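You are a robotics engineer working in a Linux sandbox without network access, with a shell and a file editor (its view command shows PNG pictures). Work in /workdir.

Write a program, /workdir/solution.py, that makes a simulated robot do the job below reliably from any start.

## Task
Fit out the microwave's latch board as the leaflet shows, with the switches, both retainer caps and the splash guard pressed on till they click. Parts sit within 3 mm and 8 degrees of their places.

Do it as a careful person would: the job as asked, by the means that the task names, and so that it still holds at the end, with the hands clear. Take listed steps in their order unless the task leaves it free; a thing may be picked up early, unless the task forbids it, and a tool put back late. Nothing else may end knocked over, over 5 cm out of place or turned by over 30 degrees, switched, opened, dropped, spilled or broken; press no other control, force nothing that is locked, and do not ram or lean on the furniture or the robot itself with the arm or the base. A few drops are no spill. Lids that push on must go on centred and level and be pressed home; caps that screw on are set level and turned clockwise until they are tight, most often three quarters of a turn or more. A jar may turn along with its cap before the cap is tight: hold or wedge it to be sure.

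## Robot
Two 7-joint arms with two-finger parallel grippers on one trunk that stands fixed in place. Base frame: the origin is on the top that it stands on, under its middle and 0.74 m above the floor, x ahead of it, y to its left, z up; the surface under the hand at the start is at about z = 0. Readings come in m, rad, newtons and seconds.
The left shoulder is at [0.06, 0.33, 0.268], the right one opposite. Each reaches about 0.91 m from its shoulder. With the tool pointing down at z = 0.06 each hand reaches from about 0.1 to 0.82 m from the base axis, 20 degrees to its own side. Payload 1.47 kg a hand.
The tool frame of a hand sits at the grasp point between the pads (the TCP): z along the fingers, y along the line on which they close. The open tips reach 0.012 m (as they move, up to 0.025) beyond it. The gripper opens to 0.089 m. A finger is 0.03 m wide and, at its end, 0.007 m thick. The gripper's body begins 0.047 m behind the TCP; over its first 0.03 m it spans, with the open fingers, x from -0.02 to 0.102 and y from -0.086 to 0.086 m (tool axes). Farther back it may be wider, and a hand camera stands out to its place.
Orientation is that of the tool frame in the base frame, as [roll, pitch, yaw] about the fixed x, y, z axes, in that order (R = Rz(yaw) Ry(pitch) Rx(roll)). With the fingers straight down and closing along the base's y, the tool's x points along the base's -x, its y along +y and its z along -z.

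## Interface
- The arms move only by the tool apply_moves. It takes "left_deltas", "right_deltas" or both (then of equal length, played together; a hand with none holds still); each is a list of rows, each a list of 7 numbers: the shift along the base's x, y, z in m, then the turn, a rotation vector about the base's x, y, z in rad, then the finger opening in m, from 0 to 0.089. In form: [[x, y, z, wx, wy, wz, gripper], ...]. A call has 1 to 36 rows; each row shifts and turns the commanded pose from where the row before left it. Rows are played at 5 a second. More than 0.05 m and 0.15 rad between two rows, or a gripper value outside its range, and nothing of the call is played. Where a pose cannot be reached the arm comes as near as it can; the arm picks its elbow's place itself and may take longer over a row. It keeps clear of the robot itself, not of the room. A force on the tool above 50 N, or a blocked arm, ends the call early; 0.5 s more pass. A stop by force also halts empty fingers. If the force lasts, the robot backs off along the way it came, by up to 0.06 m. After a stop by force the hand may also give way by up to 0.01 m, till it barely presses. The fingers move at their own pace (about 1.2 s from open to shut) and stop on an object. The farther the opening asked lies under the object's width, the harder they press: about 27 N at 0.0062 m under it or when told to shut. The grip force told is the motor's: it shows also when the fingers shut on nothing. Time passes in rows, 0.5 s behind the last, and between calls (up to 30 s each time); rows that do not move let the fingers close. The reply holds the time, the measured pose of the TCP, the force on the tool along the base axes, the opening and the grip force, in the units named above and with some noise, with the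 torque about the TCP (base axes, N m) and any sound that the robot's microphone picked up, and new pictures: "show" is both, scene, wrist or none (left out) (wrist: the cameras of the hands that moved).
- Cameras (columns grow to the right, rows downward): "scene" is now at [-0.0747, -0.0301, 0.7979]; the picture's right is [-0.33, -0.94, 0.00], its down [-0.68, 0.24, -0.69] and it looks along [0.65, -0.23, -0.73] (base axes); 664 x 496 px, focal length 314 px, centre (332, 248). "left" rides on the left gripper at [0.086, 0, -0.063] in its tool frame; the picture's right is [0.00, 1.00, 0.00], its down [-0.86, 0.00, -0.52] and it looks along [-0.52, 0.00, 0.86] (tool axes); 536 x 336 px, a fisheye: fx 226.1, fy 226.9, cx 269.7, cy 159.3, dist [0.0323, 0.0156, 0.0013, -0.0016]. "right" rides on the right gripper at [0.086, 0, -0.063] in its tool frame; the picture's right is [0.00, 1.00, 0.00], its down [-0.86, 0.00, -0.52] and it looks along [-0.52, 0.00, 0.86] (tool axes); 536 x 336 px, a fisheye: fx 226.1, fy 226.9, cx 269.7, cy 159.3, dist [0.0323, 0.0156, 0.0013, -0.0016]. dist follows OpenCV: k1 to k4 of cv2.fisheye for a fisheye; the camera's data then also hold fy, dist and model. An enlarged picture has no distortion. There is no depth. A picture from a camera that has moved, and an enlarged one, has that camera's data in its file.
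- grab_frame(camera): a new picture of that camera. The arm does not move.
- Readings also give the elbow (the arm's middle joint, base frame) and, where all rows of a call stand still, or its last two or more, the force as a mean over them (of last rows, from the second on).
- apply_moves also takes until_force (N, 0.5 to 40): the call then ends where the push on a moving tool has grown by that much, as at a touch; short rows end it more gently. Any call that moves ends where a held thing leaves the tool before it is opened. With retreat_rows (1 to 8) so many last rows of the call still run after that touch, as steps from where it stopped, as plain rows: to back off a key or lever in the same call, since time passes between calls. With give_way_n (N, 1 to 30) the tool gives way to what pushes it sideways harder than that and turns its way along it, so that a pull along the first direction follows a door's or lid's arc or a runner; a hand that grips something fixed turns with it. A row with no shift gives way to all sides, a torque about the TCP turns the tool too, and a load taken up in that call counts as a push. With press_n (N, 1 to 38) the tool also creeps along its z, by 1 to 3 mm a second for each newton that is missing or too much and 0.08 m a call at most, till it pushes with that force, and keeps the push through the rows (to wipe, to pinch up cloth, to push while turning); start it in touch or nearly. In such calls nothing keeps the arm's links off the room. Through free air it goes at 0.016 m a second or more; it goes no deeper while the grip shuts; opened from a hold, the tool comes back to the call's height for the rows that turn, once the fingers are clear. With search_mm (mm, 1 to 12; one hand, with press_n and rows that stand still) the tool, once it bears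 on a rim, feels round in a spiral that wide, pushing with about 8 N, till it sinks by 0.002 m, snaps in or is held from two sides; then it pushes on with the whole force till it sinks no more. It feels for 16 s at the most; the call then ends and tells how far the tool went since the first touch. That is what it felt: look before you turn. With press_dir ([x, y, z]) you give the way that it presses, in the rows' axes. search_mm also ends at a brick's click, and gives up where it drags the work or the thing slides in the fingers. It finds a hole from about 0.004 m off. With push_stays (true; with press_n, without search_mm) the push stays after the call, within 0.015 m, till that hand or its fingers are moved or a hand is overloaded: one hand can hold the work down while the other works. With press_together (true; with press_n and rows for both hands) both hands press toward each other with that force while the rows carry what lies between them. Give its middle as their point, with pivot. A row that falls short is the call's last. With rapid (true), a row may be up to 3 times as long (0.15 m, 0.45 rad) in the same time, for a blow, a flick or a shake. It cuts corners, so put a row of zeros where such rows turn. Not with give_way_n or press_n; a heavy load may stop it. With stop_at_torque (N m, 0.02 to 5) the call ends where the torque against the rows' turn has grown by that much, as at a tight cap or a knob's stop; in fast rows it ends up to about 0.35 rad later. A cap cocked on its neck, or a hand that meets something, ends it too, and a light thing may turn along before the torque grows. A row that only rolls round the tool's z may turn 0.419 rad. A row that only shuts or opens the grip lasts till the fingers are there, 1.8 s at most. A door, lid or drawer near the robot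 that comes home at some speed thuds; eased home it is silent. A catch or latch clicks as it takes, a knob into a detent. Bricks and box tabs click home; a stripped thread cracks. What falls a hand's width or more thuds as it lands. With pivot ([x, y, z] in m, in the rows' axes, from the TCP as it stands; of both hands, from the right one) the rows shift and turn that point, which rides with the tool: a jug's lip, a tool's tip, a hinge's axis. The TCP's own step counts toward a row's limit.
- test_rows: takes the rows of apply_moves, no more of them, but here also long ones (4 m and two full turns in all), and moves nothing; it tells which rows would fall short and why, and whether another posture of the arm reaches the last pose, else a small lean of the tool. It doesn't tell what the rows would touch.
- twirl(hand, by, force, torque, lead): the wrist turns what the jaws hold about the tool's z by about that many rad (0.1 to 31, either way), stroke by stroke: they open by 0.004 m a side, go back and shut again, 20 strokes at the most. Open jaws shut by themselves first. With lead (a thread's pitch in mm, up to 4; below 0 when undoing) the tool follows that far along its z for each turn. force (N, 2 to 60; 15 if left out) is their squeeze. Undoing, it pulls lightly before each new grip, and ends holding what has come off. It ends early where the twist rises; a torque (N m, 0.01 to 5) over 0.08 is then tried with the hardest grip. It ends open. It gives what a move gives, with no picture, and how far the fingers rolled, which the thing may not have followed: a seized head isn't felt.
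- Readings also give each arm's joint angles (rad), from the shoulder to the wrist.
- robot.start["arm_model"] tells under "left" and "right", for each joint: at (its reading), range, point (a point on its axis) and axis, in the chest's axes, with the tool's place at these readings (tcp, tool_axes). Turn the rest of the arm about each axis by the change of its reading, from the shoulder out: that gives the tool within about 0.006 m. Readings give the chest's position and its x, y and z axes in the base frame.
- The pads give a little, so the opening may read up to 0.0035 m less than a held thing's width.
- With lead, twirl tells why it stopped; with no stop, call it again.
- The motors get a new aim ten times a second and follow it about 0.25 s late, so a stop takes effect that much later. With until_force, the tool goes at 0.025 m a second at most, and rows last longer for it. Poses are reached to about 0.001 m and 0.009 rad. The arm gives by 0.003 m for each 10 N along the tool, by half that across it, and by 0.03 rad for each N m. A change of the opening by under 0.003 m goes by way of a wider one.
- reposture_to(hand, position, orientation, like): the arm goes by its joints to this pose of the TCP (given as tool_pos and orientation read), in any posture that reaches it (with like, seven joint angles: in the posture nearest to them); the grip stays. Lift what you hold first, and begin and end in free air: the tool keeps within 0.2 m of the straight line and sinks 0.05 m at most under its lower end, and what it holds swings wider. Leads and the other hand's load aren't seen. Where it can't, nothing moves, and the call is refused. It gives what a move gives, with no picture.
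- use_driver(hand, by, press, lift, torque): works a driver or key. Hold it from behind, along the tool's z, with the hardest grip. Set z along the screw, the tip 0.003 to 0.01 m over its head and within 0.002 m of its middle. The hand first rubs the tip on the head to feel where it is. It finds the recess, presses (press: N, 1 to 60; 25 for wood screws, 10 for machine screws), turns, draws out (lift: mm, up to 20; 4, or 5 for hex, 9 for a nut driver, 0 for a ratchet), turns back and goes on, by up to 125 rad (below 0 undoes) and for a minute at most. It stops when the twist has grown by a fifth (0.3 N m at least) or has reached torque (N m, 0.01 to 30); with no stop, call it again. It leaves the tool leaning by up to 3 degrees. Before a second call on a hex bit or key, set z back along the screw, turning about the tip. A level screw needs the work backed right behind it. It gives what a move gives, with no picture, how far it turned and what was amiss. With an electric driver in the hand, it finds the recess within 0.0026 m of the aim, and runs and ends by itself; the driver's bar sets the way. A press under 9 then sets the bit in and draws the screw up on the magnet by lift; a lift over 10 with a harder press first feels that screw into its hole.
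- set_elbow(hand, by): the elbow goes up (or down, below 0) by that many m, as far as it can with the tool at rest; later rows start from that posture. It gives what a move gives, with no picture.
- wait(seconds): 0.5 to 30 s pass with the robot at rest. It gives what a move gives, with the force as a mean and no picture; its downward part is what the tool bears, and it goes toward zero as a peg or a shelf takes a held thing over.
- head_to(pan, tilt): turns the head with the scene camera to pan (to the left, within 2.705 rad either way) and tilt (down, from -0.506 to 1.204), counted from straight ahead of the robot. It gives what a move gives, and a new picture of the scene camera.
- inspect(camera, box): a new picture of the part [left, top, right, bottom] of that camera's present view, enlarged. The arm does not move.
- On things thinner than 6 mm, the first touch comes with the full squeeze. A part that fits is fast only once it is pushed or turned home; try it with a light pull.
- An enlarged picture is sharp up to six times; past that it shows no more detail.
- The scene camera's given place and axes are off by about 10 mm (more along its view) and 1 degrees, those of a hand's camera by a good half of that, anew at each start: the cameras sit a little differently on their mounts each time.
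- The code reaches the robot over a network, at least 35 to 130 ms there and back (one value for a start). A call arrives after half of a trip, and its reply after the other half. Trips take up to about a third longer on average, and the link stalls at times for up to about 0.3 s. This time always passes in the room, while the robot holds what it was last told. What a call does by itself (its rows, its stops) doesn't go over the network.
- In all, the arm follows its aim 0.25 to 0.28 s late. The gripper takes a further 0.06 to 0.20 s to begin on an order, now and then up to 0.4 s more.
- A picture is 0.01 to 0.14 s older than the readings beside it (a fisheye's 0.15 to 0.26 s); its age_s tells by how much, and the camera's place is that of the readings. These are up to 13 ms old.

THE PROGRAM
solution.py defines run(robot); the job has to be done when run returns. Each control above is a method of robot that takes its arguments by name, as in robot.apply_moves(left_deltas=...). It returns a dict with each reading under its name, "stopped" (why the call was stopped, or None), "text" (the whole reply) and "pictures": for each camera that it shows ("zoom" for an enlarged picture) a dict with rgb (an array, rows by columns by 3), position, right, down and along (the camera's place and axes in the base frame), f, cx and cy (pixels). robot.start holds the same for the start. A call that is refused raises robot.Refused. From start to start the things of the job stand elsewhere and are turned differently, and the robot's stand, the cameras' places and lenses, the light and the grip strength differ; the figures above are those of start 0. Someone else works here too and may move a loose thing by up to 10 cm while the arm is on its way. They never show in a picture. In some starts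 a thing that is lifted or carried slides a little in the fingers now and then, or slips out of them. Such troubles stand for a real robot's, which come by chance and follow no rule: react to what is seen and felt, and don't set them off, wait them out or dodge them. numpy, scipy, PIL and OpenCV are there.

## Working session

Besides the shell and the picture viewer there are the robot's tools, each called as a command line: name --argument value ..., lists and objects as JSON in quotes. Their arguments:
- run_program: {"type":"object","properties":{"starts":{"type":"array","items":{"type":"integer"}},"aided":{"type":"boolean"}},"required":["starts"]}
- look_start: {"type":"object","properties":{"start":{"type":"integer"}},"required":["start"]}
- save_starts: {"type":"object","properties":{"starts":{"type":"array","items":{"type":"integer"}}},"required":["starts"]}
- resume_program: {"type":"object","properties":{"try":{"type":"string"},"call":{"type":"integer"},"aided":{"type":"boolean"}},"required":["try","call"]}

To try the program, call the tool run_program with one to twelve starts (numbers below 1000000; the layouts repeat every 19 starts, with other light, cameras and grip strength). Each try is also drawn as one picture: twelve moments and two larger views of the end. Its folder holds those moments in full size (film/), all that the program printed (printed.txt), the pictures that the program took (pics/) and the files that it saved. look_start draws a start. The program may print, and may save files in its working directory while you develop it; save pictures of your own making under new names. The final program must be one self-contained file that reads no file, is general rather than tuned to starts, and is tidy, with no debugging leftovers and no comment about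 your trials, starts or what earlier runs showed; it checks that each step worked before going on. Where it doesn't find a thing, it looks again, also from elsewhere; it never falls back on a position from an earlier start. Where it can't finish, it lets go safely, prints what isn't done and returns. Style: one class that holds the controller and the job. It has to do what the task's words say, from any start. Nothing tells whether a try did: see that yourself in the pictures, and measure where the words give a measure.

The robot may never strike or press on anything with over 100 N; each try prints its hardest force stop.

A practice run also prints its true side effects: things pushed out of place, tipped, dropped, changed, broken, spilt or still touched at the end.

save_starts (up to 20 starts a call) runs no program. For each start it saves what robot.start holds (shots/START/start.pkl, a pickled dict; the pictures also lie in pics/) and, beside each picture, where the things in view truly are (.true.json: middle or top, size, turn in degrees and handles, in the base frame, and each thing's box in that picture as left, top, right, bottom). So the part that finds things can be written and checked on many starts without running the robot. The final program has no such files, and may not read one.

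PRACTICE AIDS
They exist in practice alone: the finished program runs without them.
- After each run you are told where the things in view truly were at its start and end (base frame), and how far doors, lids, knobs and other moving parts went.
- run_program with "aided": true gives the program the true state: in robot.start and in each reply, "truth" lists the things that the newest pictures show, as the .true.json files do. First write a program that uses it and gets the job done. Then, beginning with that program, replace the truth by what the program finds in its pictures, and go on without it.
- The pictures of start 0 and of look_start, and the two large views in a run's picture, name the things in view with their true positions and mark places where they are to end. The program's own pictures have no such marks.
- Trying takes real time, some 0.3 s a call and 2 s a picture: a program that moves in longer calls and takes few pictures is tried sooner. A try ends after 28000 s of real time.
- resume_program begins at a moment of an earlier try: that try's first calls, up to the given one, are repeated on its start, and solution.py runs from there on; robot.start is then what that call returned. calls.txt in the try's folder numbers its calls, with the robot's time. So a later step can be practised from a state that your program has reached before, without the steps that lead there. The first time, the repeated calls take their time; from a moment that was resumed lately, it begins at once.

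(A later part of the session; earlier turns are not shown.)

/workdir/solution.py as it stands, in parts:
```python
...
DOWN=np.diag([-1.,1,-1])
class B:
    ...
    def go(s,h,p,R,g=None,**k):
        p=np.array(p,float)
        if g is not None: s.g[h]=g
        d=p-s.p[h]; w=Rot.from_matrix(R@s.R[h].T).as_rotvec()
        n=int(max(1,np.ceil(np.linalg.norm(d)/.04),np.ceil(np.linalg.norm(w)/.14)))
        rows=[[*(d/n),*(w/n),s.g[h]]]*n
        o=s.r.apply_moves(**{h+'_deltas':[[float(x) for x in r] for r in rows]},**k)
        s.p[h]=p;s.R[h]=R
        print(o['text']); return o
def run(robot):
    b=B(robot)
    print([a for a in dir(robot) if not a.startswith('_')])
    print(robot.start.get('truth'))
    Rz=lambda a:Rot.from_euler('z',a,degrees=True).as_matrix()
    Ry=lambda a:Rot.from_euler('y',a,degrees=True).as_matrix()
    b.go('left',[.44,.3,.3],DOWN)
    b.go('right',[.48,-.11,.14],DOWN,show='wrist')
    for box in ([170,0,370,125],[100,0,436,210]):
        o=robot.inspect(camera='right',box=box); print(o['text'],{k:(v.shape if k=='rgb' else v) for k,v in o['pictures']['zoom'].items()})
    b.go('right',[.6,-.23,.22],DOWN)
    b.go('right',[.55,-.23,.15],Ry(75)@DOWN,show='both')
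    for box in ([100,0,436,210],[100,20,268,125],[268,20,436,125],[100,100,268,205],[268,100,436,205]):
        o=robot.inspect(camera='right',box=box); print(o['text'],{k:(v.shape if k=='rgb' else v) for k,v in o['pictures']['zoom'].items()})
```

run_program --starts '[0]' --aided true

```text
start 0: the program ran to its end; ended at 9 s after 11 calls; force stops 0; side effects: latch leaflet is still touched; picture: runs/003_start0/film.png
truly, at the start (base frame, m): yellow switch lever middle [0.513, -0.346, 0.013], turned 127.0 degrees; green switch lever middle [0.533, 0.094, 0.017], turned -178.0 degrees; black door switch middle [0.604, -0.098, 0.005], turned 47.0 degrees; red door switch middle [0.458, -0.271, 0.017], turned -44.0 degrees; blue door switch middle [0.417, 0.18, 0.005], turned -8.0 degrees; black retainer cap middle [0.605, 0.034, 0.006], turned 104.0 degrees; black retainer cap middle [0.455, 0.048, 0.018], turned 106.0 degrees; splash guard middle [0.496, -0.09, 0.026], turned -84.0 degrees; latch leaflet middle [0.224, -0.234, 0.133], turned 89.0 degrees; latch board middle [0.402, -0.11, 0.03], turned 90.0 degrees; latch job board middle [0.45, -0.11, 0.006], turned 90.0 degrees
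truly, at the end (base frame, m): yellow switch lever middle [0.513, -0.346, 0.013], turned 127.0 degrees; green switch lever middle [0.533, 0.094, 0.017], turned -178.0 degrees; black door switch middle [0.604, -0.098, 0.005], turned 47.0 degrees; red door switch middle [0.458, -0.271, 0.017], turned -44.0 degrees; blue door switch middle [0.417, 0.18, 0.005], turned -8.0 degrees; black retainer cap middle [0.605, 0.034, 0.006], turned 104.0 degrees; black retainer cap middle [0.455, 0.048, 0.018], turned 106.0 degrees; splash guard middle [0.496, -0.09, 0.026], turned -84.0 degrees; latch job board middle [0.45, -0.11, 0.006], turned 90.0 degrees; latch board middle [0.402, -0.11, 0.03], turned 90.0 degrees; latch leaflet middle [0.226, -0.234, 0.133], turned 89.0 degrees
0.621, 2.159, -0.246, 1.337, -2.836]
left_elbow: [0.0263, 0.4105, 0.5527]
right_tool_pos: [0.5735, -0.2256, 0.1832]
right_orientation: [-3.14, -0.724, -3.14]
right_ft_force: [0.7, -0.5, -1.3]
right_wrist_torque: [0.02, 0.1, 0.0]
right_gripper_width: 0.089
right_gripper_force: 0.1
right_joint angles: [0.201, 1.054, -0.168, 0.599, 0.23, 2.215, -3.012]
right_elbow: [0.3353, -0.2828, 0.3694]
right hand out of reach, approached as far as the arm can: row 7 (row 7: the arm is stretched; short by 0.008 m and 0.122 rad)
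right joints allow a turn about the tool's z of: [6.283, 0.0]
the right upper arm leant on something, up to 32 N
chest position: [0.0002, -0.0001, 0.268]
chest axes: [[1.0, -0.0001, 0.0001], [0.0001, 1.0, -0.0001], [-0.0001, 0.0001, 1.0]]
head pan, tilt: [-0.339, 0.812]
hardest press of base, trunk or arm so far: 31 N
stops so far: 1
stopped in row 8 (right hand): the arm was blocked (upper arm on something outside); the commanded pose is now the measured one
1.10 times; it has an f, cx and cy of its own {'position': array([ 0.5503, -0.2266,  0.2875]), 'right': array([-0.0026,  1.    , -0.0026]), 'down': array([ 0.984 ,  0.0021, -0.178 ]), 'along': array([-0.178, -0.003, -0.984]), 'f': 248.2, 'cx': 271.9, 'cy': 361.1, 'age_s': 0.178, 'rgb': (536, 536, 3)}
2.29 times; it has an f, cx and cy of its own {'position': array([ 0.5503, -0.2265,  0.2877]), 'right': array([-0.0028,  1.    , -0.0024]), 'down': array([ 0.9841,  0.0023, -0.1777]), 'along': array([-0.1777, -0.0029, -0.9841]), 'f': 517.4, 'cx': 539.8, 'cy': 528.0, 'age_s': 0.201, 'rgb': (536, 536, 3)}
2.32 times; it has an f, cx and cy of its own {'position': array([ 0.5503, -0.2265,  0.2878]), 'right': array([-0.0028,  1.    , -0.0024]), 'down': array([ 0.9841,  0.0023, -0.1777]), 'along': array([-0.1777, -0.0029, -0.9841]), 'f': 524.5, 'cx': 4.4, 'cy': 529.6, 'age_s': 0.204, 'rgb': (536, 536, 3)}
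2.58 times; it has an f, cx and cy of its own {'position': array([ 0.5503, -0.2265,  0.2878]), 'right': array([-0.0028,  1.    , -0.0024]), 'down': array([ 0.9841,  0.0023, -0.1777]), 'along': array([-0.1777, -0.0029, -0.9841]), 'f': 583.9, 'cx': 540.2, 'cy': 290.1, 'age_s': 0.198, 'rgb': (536, 536, 3)}
2.61 times; it has an f, cx and cy of its own {'position': array([ 0.5503, -0.2265,  0.2879]), 'right': array([-0.0028,  1.    , -0.0023]), 'down': array([ 0.9841,  0.0023, -0.1777]), 'along': array([-0.1777, -0.0029, -0.9841]), 'f': 590.9, 'cx': 4.3, 'cy': 290.2, 'age_s': 0.201, 'rgb': (536, 536, 3)}
```

```bash
cd /workdir; ls -R runs/003_start0; cat runs/003_start0/calls.txt; head -c 6000 runs/003_start0/printed.txt
```

```text
runs/003_start0:
calls.txt
film
film.png
pics
printed.txt
solution.py

runs/003_start0/film:
00_0s.png
01_0s.png
02_7s.png
03_7s.png
04_7s.png
05_7s.png
06_9s.png
07_9s.png
08_9s.png
09_9s.png
10_9s.png
11_9s.png

runs/003_start0/pics:
000_left.json
000_left.png
000_right.json
000_right.png
000_scene.json
000_scene.png
002_right.json
002_right.png
003_zoom.json
003_zoom.png
004_zoom.json
004_zoom.png
007_right.json
007_right.png
007_scene.json
007_scene.png
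008_zoom.json
008_zoom.png
009_zoom.json
009_zoom.png
010_zoom.json
010_zoom.png
011_zoom.json
011_zoom.png
012_zoom.json
012_zoom.png
1 2.4 s apply_moves
2 4.1 s apply_moves
3 4.2 s inspect
4 4.3 s inspect
5 6.6 s apply_moves
6 8.6 s apply_moves
7 8.7 s inspect
8 8.8 s inspect
9 8.9 s inspect
10 8.9 s inspect
11 9.0 s inspect
['Refused', 'start']
[{'name': 'yellow switch lever', 'centre': [0.513, -0.346, 0.013], 'size': [0.037, 0.022, 0.01], 'yaw': 127.0, 'tilt': 29, 'foot_top_z': [0.0, 0.027]}, {'name': 'green switch lever', 'centre': [0.533, 0.094, 0.017], 'size': [0.074, 0.022, 0.01], 'yaw': -178.0, 'tilt': 0, 'foot_top_z': [0.012, 0.022]}, {'name': 'black door switch', 'centre': [0.604, -0.098, 0.005], 'size': [0.037, 0.018, 0.01], 'yaw': 47.0, 'tilt': 0, 'foot_top_z': [0.0, 0.01]}, {'name': 'red door switch', 'centre': [0.458, -0.271, 0.017], 'size': [0.037, 0.018, 0.01], 'yaw': -44.0, 'tilt': 0, 'foot_top_z': [0.012, 0.022]}, {'name': 'blue door switch', 'centre': [0.417, 0.18, 0.005], 'size': [0.037, 0.018, 0.01], 'yaw': -8.0, 'tilt': 0, 'foot_top_z': [0.0, 0.01]}, {'name': 'black retainer cap', 'centre': [0.605, 0.034, 0.006], 'size': [0.015, 0.015, 0.011], 'yaw': 104.0, 'tilt': 180, 'foot_top_z': [0.0, 0.011]}, {'name': 'black retainer cap', 'centre': [0.455, 0.048, 0.018], 'size': [0.015, 0.015, 0.011], 'yaw': 106.0, 'tilt': 0, 'foot_top_z': [0.012, 0.023]}, {'name': 'splash guard', 'centre': [0.496, -0.09, 0.026], 'size': [0.176, 0.027, 0.027], 'yaw': -84.0, 'tilt': 0, 'foot_top_z': [0.012, 0.039]}, {'name': 'latch leaflet', 'centre': [0.224, -0.234, 0.133], 'size': [0.42, 0.193, 0.265], 'yaw': 89.0, 'tilt': 0, 'foot_top_z': [0.0, 0.265]}, {'name': 'latch board', 'centre': [0.402, -0.11, 0.03], 'size': [0.23, 0.1, 0.035], 'yaw': 90.0, 'tilt': 0, 'foot_top_z':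 [0.012, 0.047]}, {'name': 'latch job board', 'centre': [0.45, -0.11, 0.006], 'size': [0.45, 0.22, 0.012], 'yaw': 90.0, 'tilt': 0, 'foot_top_z': [0.0, 0.012]}]
t: 2.4
left_tool_pos: [0.4406, 0.2992, 0.3]
left_orientation: [-3.141, 0.0, 3.142]
left_ft_force: [-0.5, -0.7, -0.3]
left_wrist_torque: [0.03, 0.0, 0.03]
left_gripper_width: 0.0885
left_gripper_force: 0.1
left_joint angles: [0.827, -0.419, -0.621, 2.159, -0.246, 1.337, -2.836]
left_elbow: [0.0281, 0.4086, 0.5546]
right_tool_pos: [0.4045, -0.2252, 0.2821]
right_orientation: [-3.141, 0.0, -3.142]
right_ft_force: [-0.7, -0.3, 0.3]
right_wrist_torque: [0.02, 0.01, 0.01]
right_gripper_width: 0.089
right_gripper_force: 0.1
right_joint angles: [1.347, -0.649, -0.819, 2.251, -0.466, 1.388, -2.41]
right_elbow: [0.0655, -0.4812, 0.5208]
left joints allow a turn about the tool's z of: [1.047, -6.109]
chest position: [0.0002, -0.0001, 0.268]
chest axes: [[1.0, 0.0, 0.0], [0.0, 1.0, 0.0], [0.0, 0.0, 1.0]]
head pan, tilt: [-0.339, 0.812]
t: 4.1
left_tool_pos: [0.4415, 0.299, 0.2997]
left_orientation: [-3.141, 0.0, 3.142]
left_ft_force: [0.2, -0.3, -0.3]
left_wrist_torque: [0.0, 0.02, 0.01]
left_gripper_width: 0.0885
left_gripper_force: 0.2
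left_joint angles: [0.827, -0.415, -0.623, 2.157, -0.244, 1.335, -2.836]
left_elbow: [0.0278, 0.4116, 0.5529]
right_tool_pos: [0.4796, -0.1086, 0.1436]
right_orientation: [-3.142, 0.003, -3.141]
right_ft_force: [-0.3, 0.8, 0.4]
right_wrist_torque: [-0.02, -0.05, 0.0]
right_gripper_width: 0.089
right_gripper_force: 0.1
right_joint angles: [1.588, 0.278, -1.152, 2.149, 0.323, 0.901, -2.894]
right_elbow: [0.1059, -0.2286, 0.5437]
right joints allow a turn about the tool's z of: [6.283, -0.175]
chest position: [0.0002, -0.0, 0.268]
chest axes: [[1.0, 0.0001, 0.0], [-0.0001, 1.0, 0.0], [0.0, 0.0, 1.0]]
head pan, tilt: [-0.339, 0.812]
2.13 times; it has an f, cx and cy of its own {'position': array([ 0.3925, -0.1098,  0.2059]), 'right': array([-4.e-04,  1.e+00, -2.e-04]), 'down': array([8.535e-01, 4.000e-04, 5.212e-01]), 'along': array([ 0.5212, -0.    , -0.8535]), 'f': 481.2, 'cx': 267.0, 'cy': 517.4, 'age_s': 0.183, 'rgb': (536, 536, 3)}
1.10 times; it has an f, cx and cy of its own {'position': array([ 0.3924, -0.1103,  0.2059]), 'right': array([2.e-04, 1.e+00, 1.e-04]), 'down': array([ 8.534e-01, -2.000e-04,  5.213e-01]), 'along': array([ 0.5213, -0.    , -0.8534]), 'f': 248.2, 'cx': 271.9, 'cy': 361.1, 'age_s': 0.197, 'rgb': (536, 536, 3)}
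t: 6.6
left_tool_pos: [0.4408, 0.299, 0.2999]
left_orientation: [-3.141, 0.0, 3.142]
left_ft_force: [-0.4, 0.1, 0.2]
left_wrist_torque: [0.02, 0.01, 0.0]
left_gripper_width: 0.0885
left_gripper_force: 0.1
left_joint angles: [0.827, -0.417, -0.621, 2.159, -0.246, 1.337, -2.836]
left_elbow: [0.0263, 0.4105, 0.5527]
right_tool_pos: [0.5993, -0.2295, 0.2192]
right_orientation: [-3.142, 0.002, -3.139]
right_ft_force: [-0.7, 0.0, 0.4]
right_wrist_torque: [0.03, 0.01, -0.02]
right_gripper_width: 0.089
right_gripper_force: 0.1
right_joint angles: [0.597, 0.295, -0.469, 1.728, 0.145, 1.15, -3.058]
right_elbow: [0.183, -0.2772, 0.5369]
right joints allow a turn about the tool's z of: [6.283, 0.0]
chest position: [0.0002, -0.0001, 0.268]
chest axes: [[1.0, 0.0, 0.0], [0.0, 1.0, 0.0], [0.0, 0.0, 1.0]]
head pan, tilt: [-0.339, 0.812]
t: 8.6
left_tool_pos: [0.4408, 0.299, 0.2999]
left_orientation: [-3.141, 0.0, 3.142]
left_ft_force: [-0.3, 0.2, 0.2]
left_wrist_torque: [0.0, 0.05, 0.02]
left_gripper_width: 0.0885
left_gripper_force: 0.0
left_joint angles: [0.827, -0.419, -0.621, 2.159, -0.246, 1.337, -2.836]
left_elbow: [0.0263, 0.4105, 0.5527]
right_tool_pos: [0.5735, -0.2256, 0.1832]
right_orientation: [-3.14, -0.724, -3.14]
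right_ft_force: [0.7, -0.5, -1.3]
right_wrist_torque: [0.02, 0.1, 0.0]
right_gripper_width: 0.089
right_gripper_force: 0.1
right_joint angles: [0.201, 1.054, -0.168, 0.599, 0.23, 2.215, -3.012]
right_elbow: [0.3353, -0.2828, 0.3694]
right hand out of reach, approached as far as the arm can: row 7 (row 7: the arm is stretched; short by 0.008 m and 0.122 rad)
right joints allow a turn about the tool's z of: [6.283, 0.0]
the right upper arm leant on something, up to 32 N
chest position: [0.0002, -0.0001, 0.268]
chest axes: [[1.0, -0.0001, 0.0001], [0.0001, 1.0, -0.0001], [-0.0001, 0.0001, 1.0]]
head pan, tilt: [-0.339, 0.812]
hardest press of base, trunk or arm so far: 31 N
stops so far: 1
stopped in row 8 (right hand): the arm was blocked (upper arm on something outside); the commanded pose is now the measured one
1.10 times;
```

View /workdir/runs/003_start0/film.png

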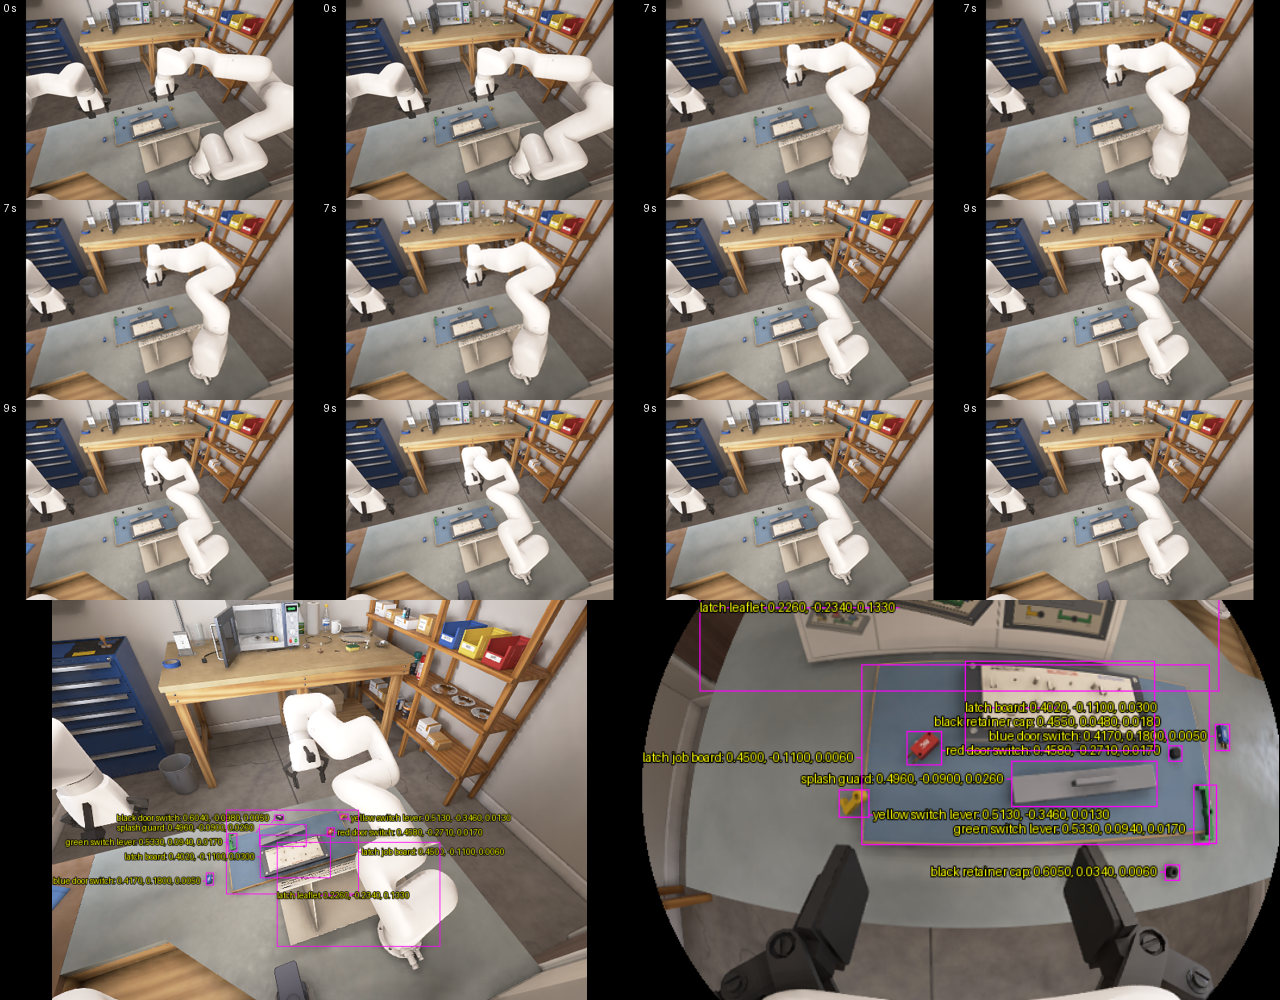

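View /workdir/runs/003_start0/pics/003_zoom.png

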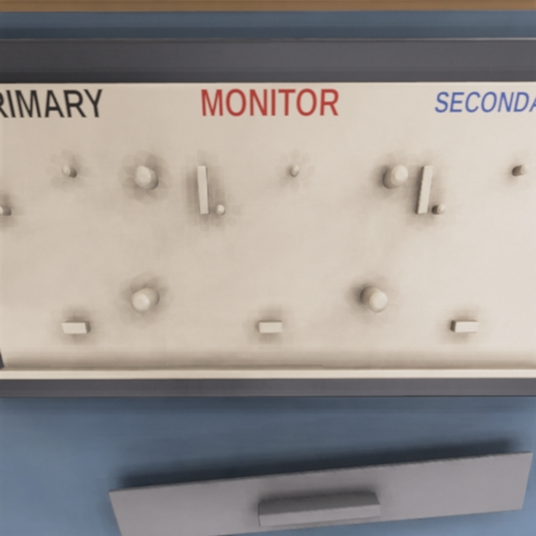

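View /workdir/runs/003_start0/pics/002_right.png

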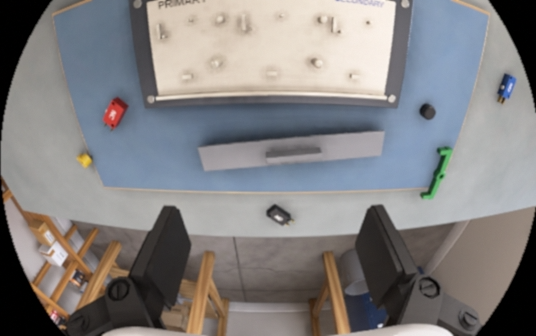

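```bash
cd /workdir; python3 - <<'E'
s=open('solution.py').read()
s=s[:s.index('def run')]
s=s.replace("print(o['text']); return o","print(o['text'].split('right_joint')[-1] if h=='right' else o['text']); return o")
s+='''def run(robot):
    b=B(robot)
    Rz=lambda a:Rot.from_euler('z',a,degrees=True).as_matrix()
    Ry=lambda a:Rot.from_euler('y',a,degrees=True).as_matrix()
    b.go('left',[.44,.3,.3],DOWN)
    b.go('right',[.45,-.23,.28],Rz(-90)@DOWN)
    b.go('right',[.45,-.23,.28],Rz(-180)@DOWN,show='wrist')
    b.go('right',[.42,-.23,.24],Ry(25)@Rz(-180)@DOWN,show='both')
    for box in ([100,0,436,260],[110,60,230,180],[210,60,330,180],[310,60,430,180],[110,140,230,260],[210,140,330,260],[310,140,430,260]):
        o=robot.inspect(camera='right',box=box); print(o['text'][-100:])
'''
open('solution.py','w').write(s)
E
```

```text
(no output)
```

run_program --starts '[0]'

```text
start 0: the program ran to its end; ended at 10 s after 11 calls; force stops 0; side effects: none; picture: runs/004_start0/film.png
truly, at the start (base frame, m): yellow switch lever middle [0.513, -0.346, 0.013], turned 127.0 degrees; green switch lever middle [0.533, 0.094, 0.017], turned -178.0 degrees; black door switch middle [0.604, -0.098, 0.005], turned 47.0 degrees; red door switch middle [0.458, -0.271, 0.017], turned -44.0 degrees; blue door switch middle [0.417, 0.18, 0.005], turned -8.0 degrees; black retainer cap middle [0.605, 0.034, 0.006], turned 104.0 degrees; black retainer cap middle [0.455, 0.048, 0.018], turned 106.0 degrees; splash guard middle [0.496, -0.09, 0.026], turned -84.0 degrees; latch leaflet middle [0.224, -0.234, 0.133], turned 89.0 degrees; latch board middle [0.402, -0.11, 0.03], turned 90.0 degrees; latch job board middle [0.45, -0.11, 0.006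], turned 90.0 degrees
truly, at the end (base frame, m): yellow switch lever middle [0.513, -0.346, 0.013], turned 127.0 degrees; green switch lever middle [0.533, 0.094, 0.017], turned -178.0 degrees; black door switch middle [0.604, -0.098, 0.005], turned 47.0 degrees; red door switch middle [0.458, -0.271, 0.017], turned -44.0 degrees; blue door switch middle [0.417, 0.18, 0.005], turned -8.0 degrees; black retainer cap middle [0.605, 0.034, 0.006], turned 104.0 degrees; black retainer cap middle [0.455, 0.048, 0.018], turned 106.0 degrees; splash guard middle [0.496, -0.09, 0.026], turned -84.0 degrees; latch leaflet middle [0.224, -0.234, 0.133], turned 89.0 degrees; latch board middle [0.402, -0.11, 0.03], turned 90.0 degrees; latch job board middle [0.45, -0.11, 0.006], turned 90.0 degrees
t: 1.6
left_tool_pos: [0.4408, 0.2999, 0.2999]
left_orientation: [-3.14, 0.0, 3.14]
left_ft_force: [-0.5, -0.7, -0.3]
left_wrist_torque: [0.03, 0.0, 0.03]
left_gripper_width: 0.0885
left_gripper_force: 0.1
left_joint angles: [0.827, -0.421, -0.623, 2.161, -0.246, 1.335, -2.84]
left_elbow: [0.0281, 0.4086, 0.5546]
right_tool_pos: [0.4045, -0.2252, 0.2821]
right_orientation: [-3.141, 0.0, -3.142]
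right_ft_force: [-0.7, -0.3, 0.3]
right_wrist_torque: [0.02, 0.01, 0.01]
right_gripper_width: 0.089
right_gripper_force: 0.1
right_joint angles: [1.347, -0.649, -0.82, 2.251, -0.466, 1.388, -2.41]
right_elbow: [0.0655, -0.4812, 0.5208]
left joints allow a turn about the tool's z of: [1.047, -6.109]
chest position: [0.0002, -0.0001, 0.268]
chest axes: [[1.0, 0.0001, 0.0], [-0.0001, 1.0, 0.0], [0.0, 0.0, 1.0]]
head pan, tilt: [-0.339, 0.812]
 angles: [1.059, -0.344, -0.707, 2.147, -0.23, 1.269, -1.115]
right_elbow: [0.0573, -0.4003, 0.5554]
right joints allow a turn about the tool's z of: [4.363, -2.618]
chest position: [0.0002, -0.0001, 0.268]
chest axes: [[1.0, 0.0, 0.0], [0.0, 1.0, 0.0], [0.0, 0.0, 1.0]]
head pan, tilt: [-0.339, 0.812]
 angles: [0.806, -0.29, -0.494, 2.154, -0.143, 1.248, 0.379]
right_elbow: [0.0515, -0.3763, 0.5628]
right joints allow a turn about the tool's z of: [2.793, -4.189]
chest position: [0.0002, -0.0001, 0.268]
chest axes: [[1.0, 0.0, 0.0], [0.0, 1.0, 0.0], [0.0, 0.0, 1.0]]
head pan, tilt: [-0.339, 0.812]
 angles: [0.789, 0.03, -0.585, 1.951, 0.103, 1.59, 0.18]
right_elbow: [0.1172, -0.3131, 0.56]
right joints allow a turn about the tool's z of: [2.793, -3.142]
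chest position: [0.0002, -0.0001, 0.268]
chest axes: [[1.0, 0.0, 0.0], [0.0, 1.0, 0.0], [0.0, 0.0, 1.0]]
head pan, tilt: [-0.339, 0.812]
1.10 times; it has an f, cx and cy of its own
3.33 times; it has an f, cx and cy of its own
4.11 times; it has an f, cx and cy of its own
3.32 times; it has an f, cx and cy of its own
3.32 times; it has an f, cx and cy of its own
4.11 times; it has an f, cx and cy of its own
3.31 times; it has an f, cx and cy of its own
```

```bash
cd /workdir; ls runs/004_start0/pics/*.png; cat > mont.py <<'E'
import sys,cv2,numpy as np
# mont.py out cols scale files...
out,cols,sc=sys.argv[1],int(sys.argv[2]),float(sys.argv[3])
ims=[cv2.imread(f) for f in sys.argv[4:]]
ims=[cv2.resize(i,None,fx=sc,fy=sc,interpolation=cv2.INTER_AREA if sc<1 else cv2.INTER_CUBIC) for i in ims]
H=max(i.shape[0] for i in ims);W=max(i.shape[1] for i in ims)
rows=(len(ims)+cols-1)//cols
M=np.zeros((rows*H,cols*W,3),np.uint8)
for k,i in enumerate(ims):
    cv2.putText(i,sys.argv[4+k].split('/')[-1][:-4],(2,12),0,.4,(0,255,255),1)
    M[k//cols*H:k//cols*H+i.shape[0],k%cols*W:k%cols*W+i.shape[1]]=i
cv2.imwrite(out,M)
E
python3 - <<'E'
import cv2,glob
f=sorted(glob.glob('/workdir/runs/004_start0/pics/*zoom.png'))[0]
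i=cv2.imread(f); cv2.imwrite('/tmp/a.png',cv2.resize(cv2.rotate(i,cv2.ROTATE_180),None,fx=2,fy=2,interpolation=cv2.INTER_CUBIC))
E
```

```text
runs/004_start0/pics/000_left.png
runs/004_start0/pics/000_right.png
runs/004_start0/pics/000_scene.png
runs/004_start0/pics/003_right.png
runs/004_start0/pics/005_right.png
runs/004_start0/pics/005_scene.png
runs/004_start0/pics/006_zoom.png
runs/004_start0/pics/007_zoom.png
runs/004_start0/pics/008_zoom.png
runs/004_start0/pics/009_zoom.png
runs/004_start0/pics/010_zoom.png
runs/004_start0/pics/011_zoom.png
runs/004_start0/pics/012_zoom.png
```

View /tmp/a.png

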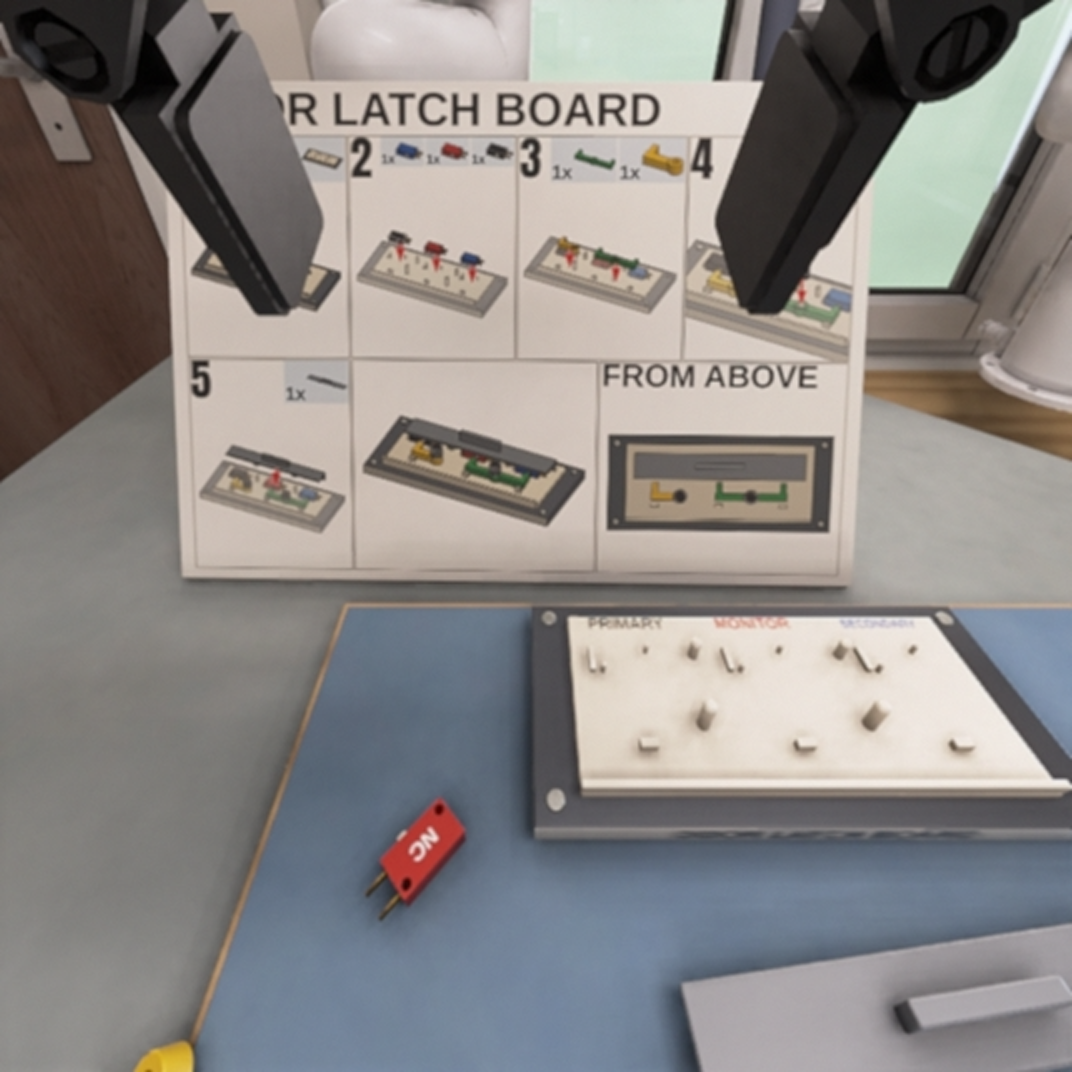

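```bash
cd /workdir; python3 - <<'E'
s=open('solution.py').read()
s=s[:s.index('def run')]
s=s.replace("print(o['text'].split('right_joint')[-1] if h=='right' else o['text']); return o","(o['stopped'] or 'reach' in o['text']) and print(o['text']); return o")
s+='''
def proj(c,P):
    d=np.array(P,float)-c['position']; x,y,z=d@c['right'],d@c['down'],d@c['along']
    r=np.hypot(x,y)+1e-12; t=np.arctan2(r,z); k=c['dist']
    td=t*(1+k[0]*t**2+k[1]*t**4+k[2]*t**6+k[3]*t**8)
    return np.array([c['cx']+c['f']*td*x/r,c['cy']+c['fy']*td*y/r])
def run(robot):
    b=B(robot)
    Rz=lambda a:Rot.from_euler('z',a,degrees=True).as_matrix()
    Ry=lambda a:Rot.from_euler('y',a,degrees=True).as_matrix()
    def zoom(c,P,w):
        u=proj(c,P); print(u)
        box=[u[0]-w,u[1]-w,u[0]+w,u[1]+w]
        o=robot.inspect(camera='right',box=[int(min(max(v,0),m)) for v,m in zip(box,(536,336,536,336))]); print(o['text'][-100:])
    b.go('left',[.44,.3,.3],DOWN)
    b.go('right',[.45,-.23,.28],Rz(-90)@DOWN)
    b.go('right',[.45,-.23,.28],Rz(-180)@DOWN)
    c=b.go('right',[.38,-.23,.24],Ry(45)@Rz(-180)@DOWN,show='wrist')['pictures']['right']
    for y in(-.385,-.285,-.185,-.085): zoom(c,[.26,y,.175],48)
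    for y in(-.385,-.24,-.1): zoom(c,[.295,y,.06],48)
'''
open('solution.py','w').write(s)
E
```

```text
(no output)
```

run_program --starts '[0]'

```text
start 0: the program ran to its end; ended at 10 s after 11 calls; force stops 0; side effects: none; picture: runs/005_start0/film.png
truly, at the start (base frame, m): yellow switch lever middle [0.513, -0.346, 0.013], turned 127.0 degrees; green switch lever middle [0.533, 0.094, 0.017], turned -178.0 degrees; black door switch middle [0.604, -0.098, 0.005], turned 47.0 degrees; red door switch middle [0.458, -0.271, 0.017], turned -44.0 degrees; blue door switch middle [0.417, 0.18, 0.005], turned -8.0 degrees; black retainer cap middle [0.605, 0.034, 0.006], turned 104.0 degrees; black retainer cap middle [0.455, 0.048, 0.018], turned 106.0 degrees; splash guard middle [0.496, -0.09, 0.026], turned -84.0 degrees; latch leaflet middle [0.224, -0.234, 0.133], turned 89.0 degrees; latch board middle [0.402, -0.11, 0.03], turned 90.0 degrees; latch job board middle [0.45, -0.11, 0.006], turned 90.0 degrees
truly, at the end (base frame, m): yellow switch lever middle [0.513, -0.346, 0.013], turned 127.0 degrees; green switch lever middle [0.533, 0.094, 0.017], turned -178.0 degrees; black door switch middle [0.604, -0.098, 0.005], turned 47.0 degrees; red door switch middle [0.458, -0.271, 0.017], turned -44.0 degrees; blue door switch middle [0.417, 0.18, 0.005], turned -8.0 degrees; black retainer cap middle [0.605, 0.034, 0.006], turned 104.0 degrees; black retainer cap middle [0.455, 0.048, 0.018], turned 106.0 degrees; splash guard middle [0.496, -0.09, 0.026], turned -84.0 degrees; latch leaflet middle [0.224, -0.234, 0.133], turned 89.0 degrees; latch board middle [0.402, -0.11, 0.03], turned 90.0 degrees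; latch job board middle [0.45, -0.11, 0.006], turned 90.0 degrees
[406.03337491 165.49230576]
3.76 times; it has an f, cx and cy of its own
[323.23866768 166.27841428]
5.13 times; it has an f, cx and cy of its own
[226.3620683 166.4654633]
5.22 times; it has an f, cx and cy of its own
[141.55245653 165.97993907]
3.92 times; it has an f, cx and cy of its own
[401.91329646  62.64598607]
3.12 times; it has an f, cx and cy of its own
[279.26841405  52.77579972]
4.33 times; it has an f, cx and cy of its own
[156.31261651  60.63206934]
3.44 times; it has an f, cx and cy of its own
```

```bash
cd /workdir; python3 - <<'E'
import cv2,glob,numpy as np
f=sorted(glob.glob('/workdir/runs/005_start0/pics/*zoom.png'))
I=[cv2.rotate(cv2.imread(x),cv2.ROTATE_180) for x in f]
cv2.imwrite('/tmp/a.png',np.vstack([np.hstack(I[:2]),np.hstack(I[2:4])]))
cv2.imwrite('/tmp/b.png',np.hstack(I[4:7]))
E
```

```text
(no output)
```

View /tmp/a.png

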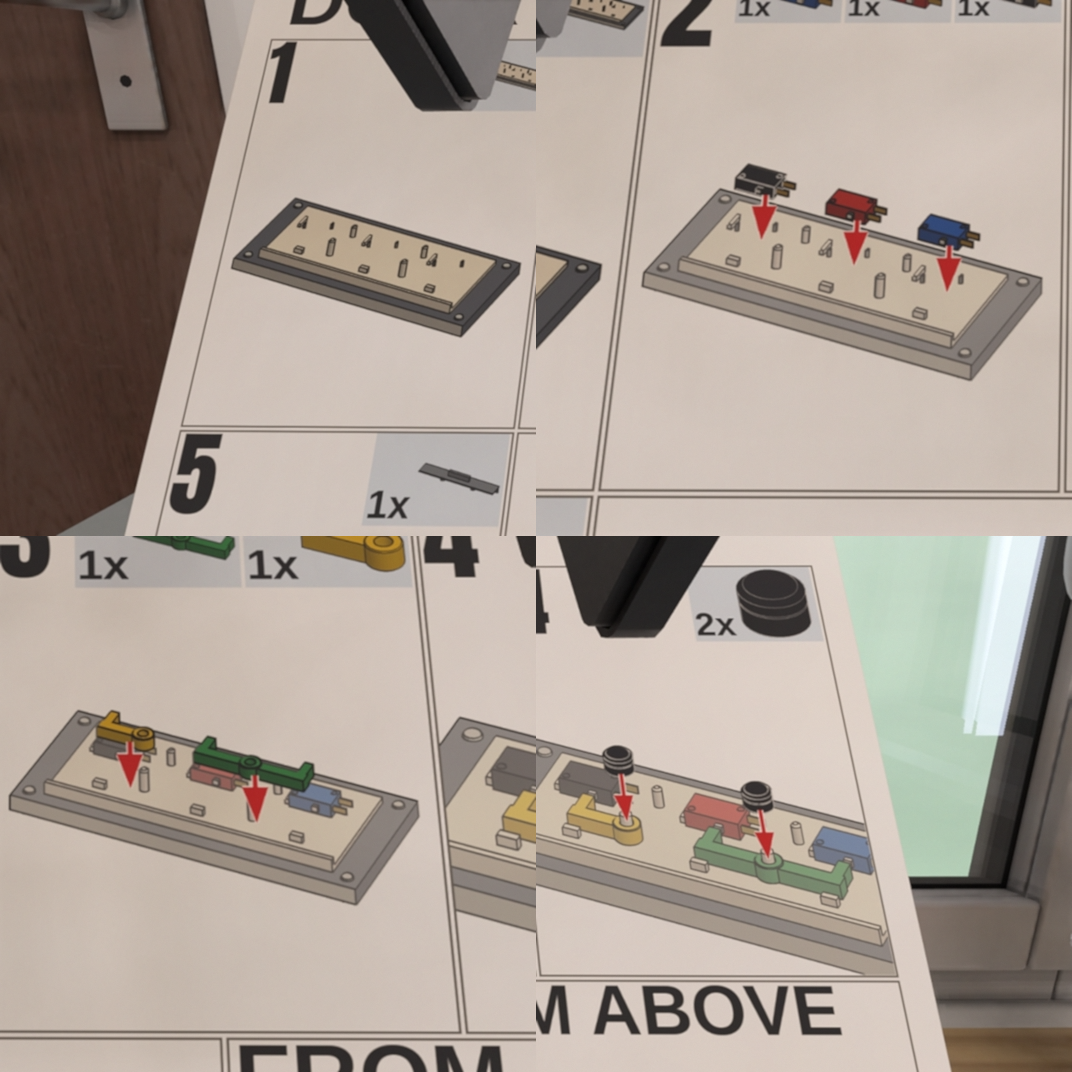

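View /tmp/b.png

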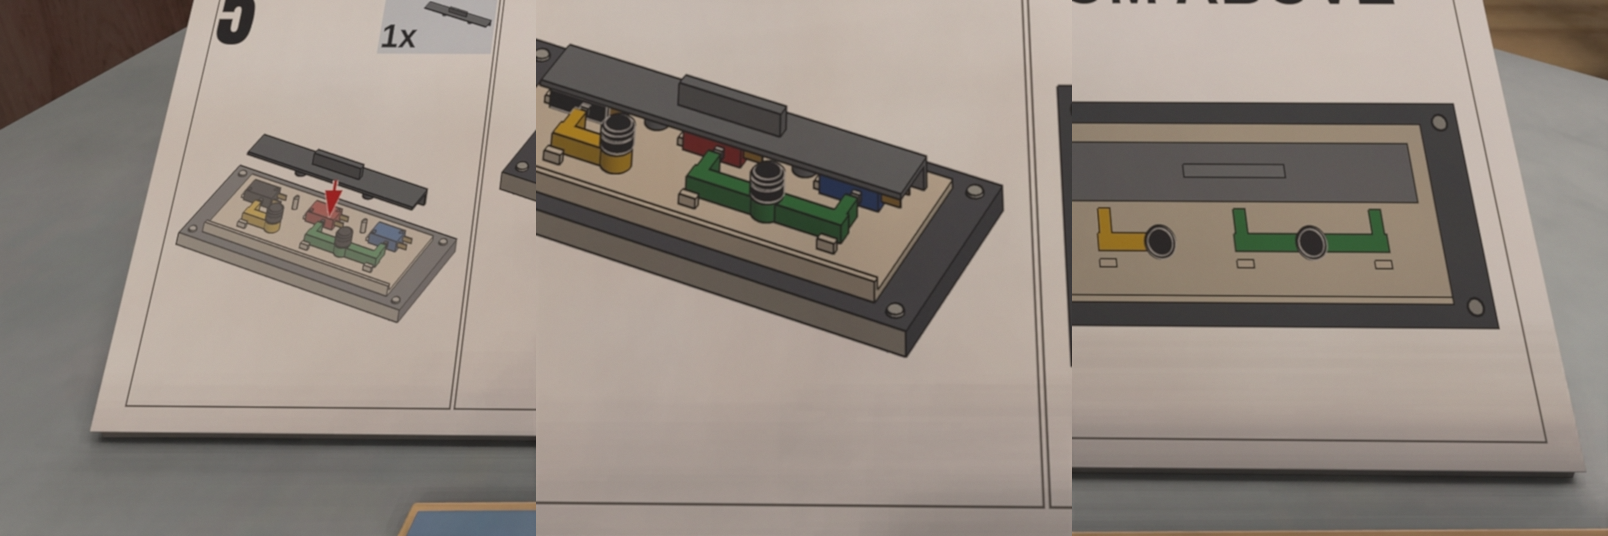

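```bash
cd /workdir; python3 - <<'E'
import cv2,numpy as np
I=[]
for s in range(19):
    i=cv2.imread(f'shots/{s}/pics/000_scene.png')[150:450,100:560].copy()
    cv2.putText(i,str(s),(3,15),0,.6,(0,0,255),2); I.append(i)
I.append(I[0]*0)
M=np.vstack([np.hstack(I[k:k+4]) for k in range(0,20,4)])
cv2.imwrite('/tmp/a.png',M)
E
```

```text
(no output)
```

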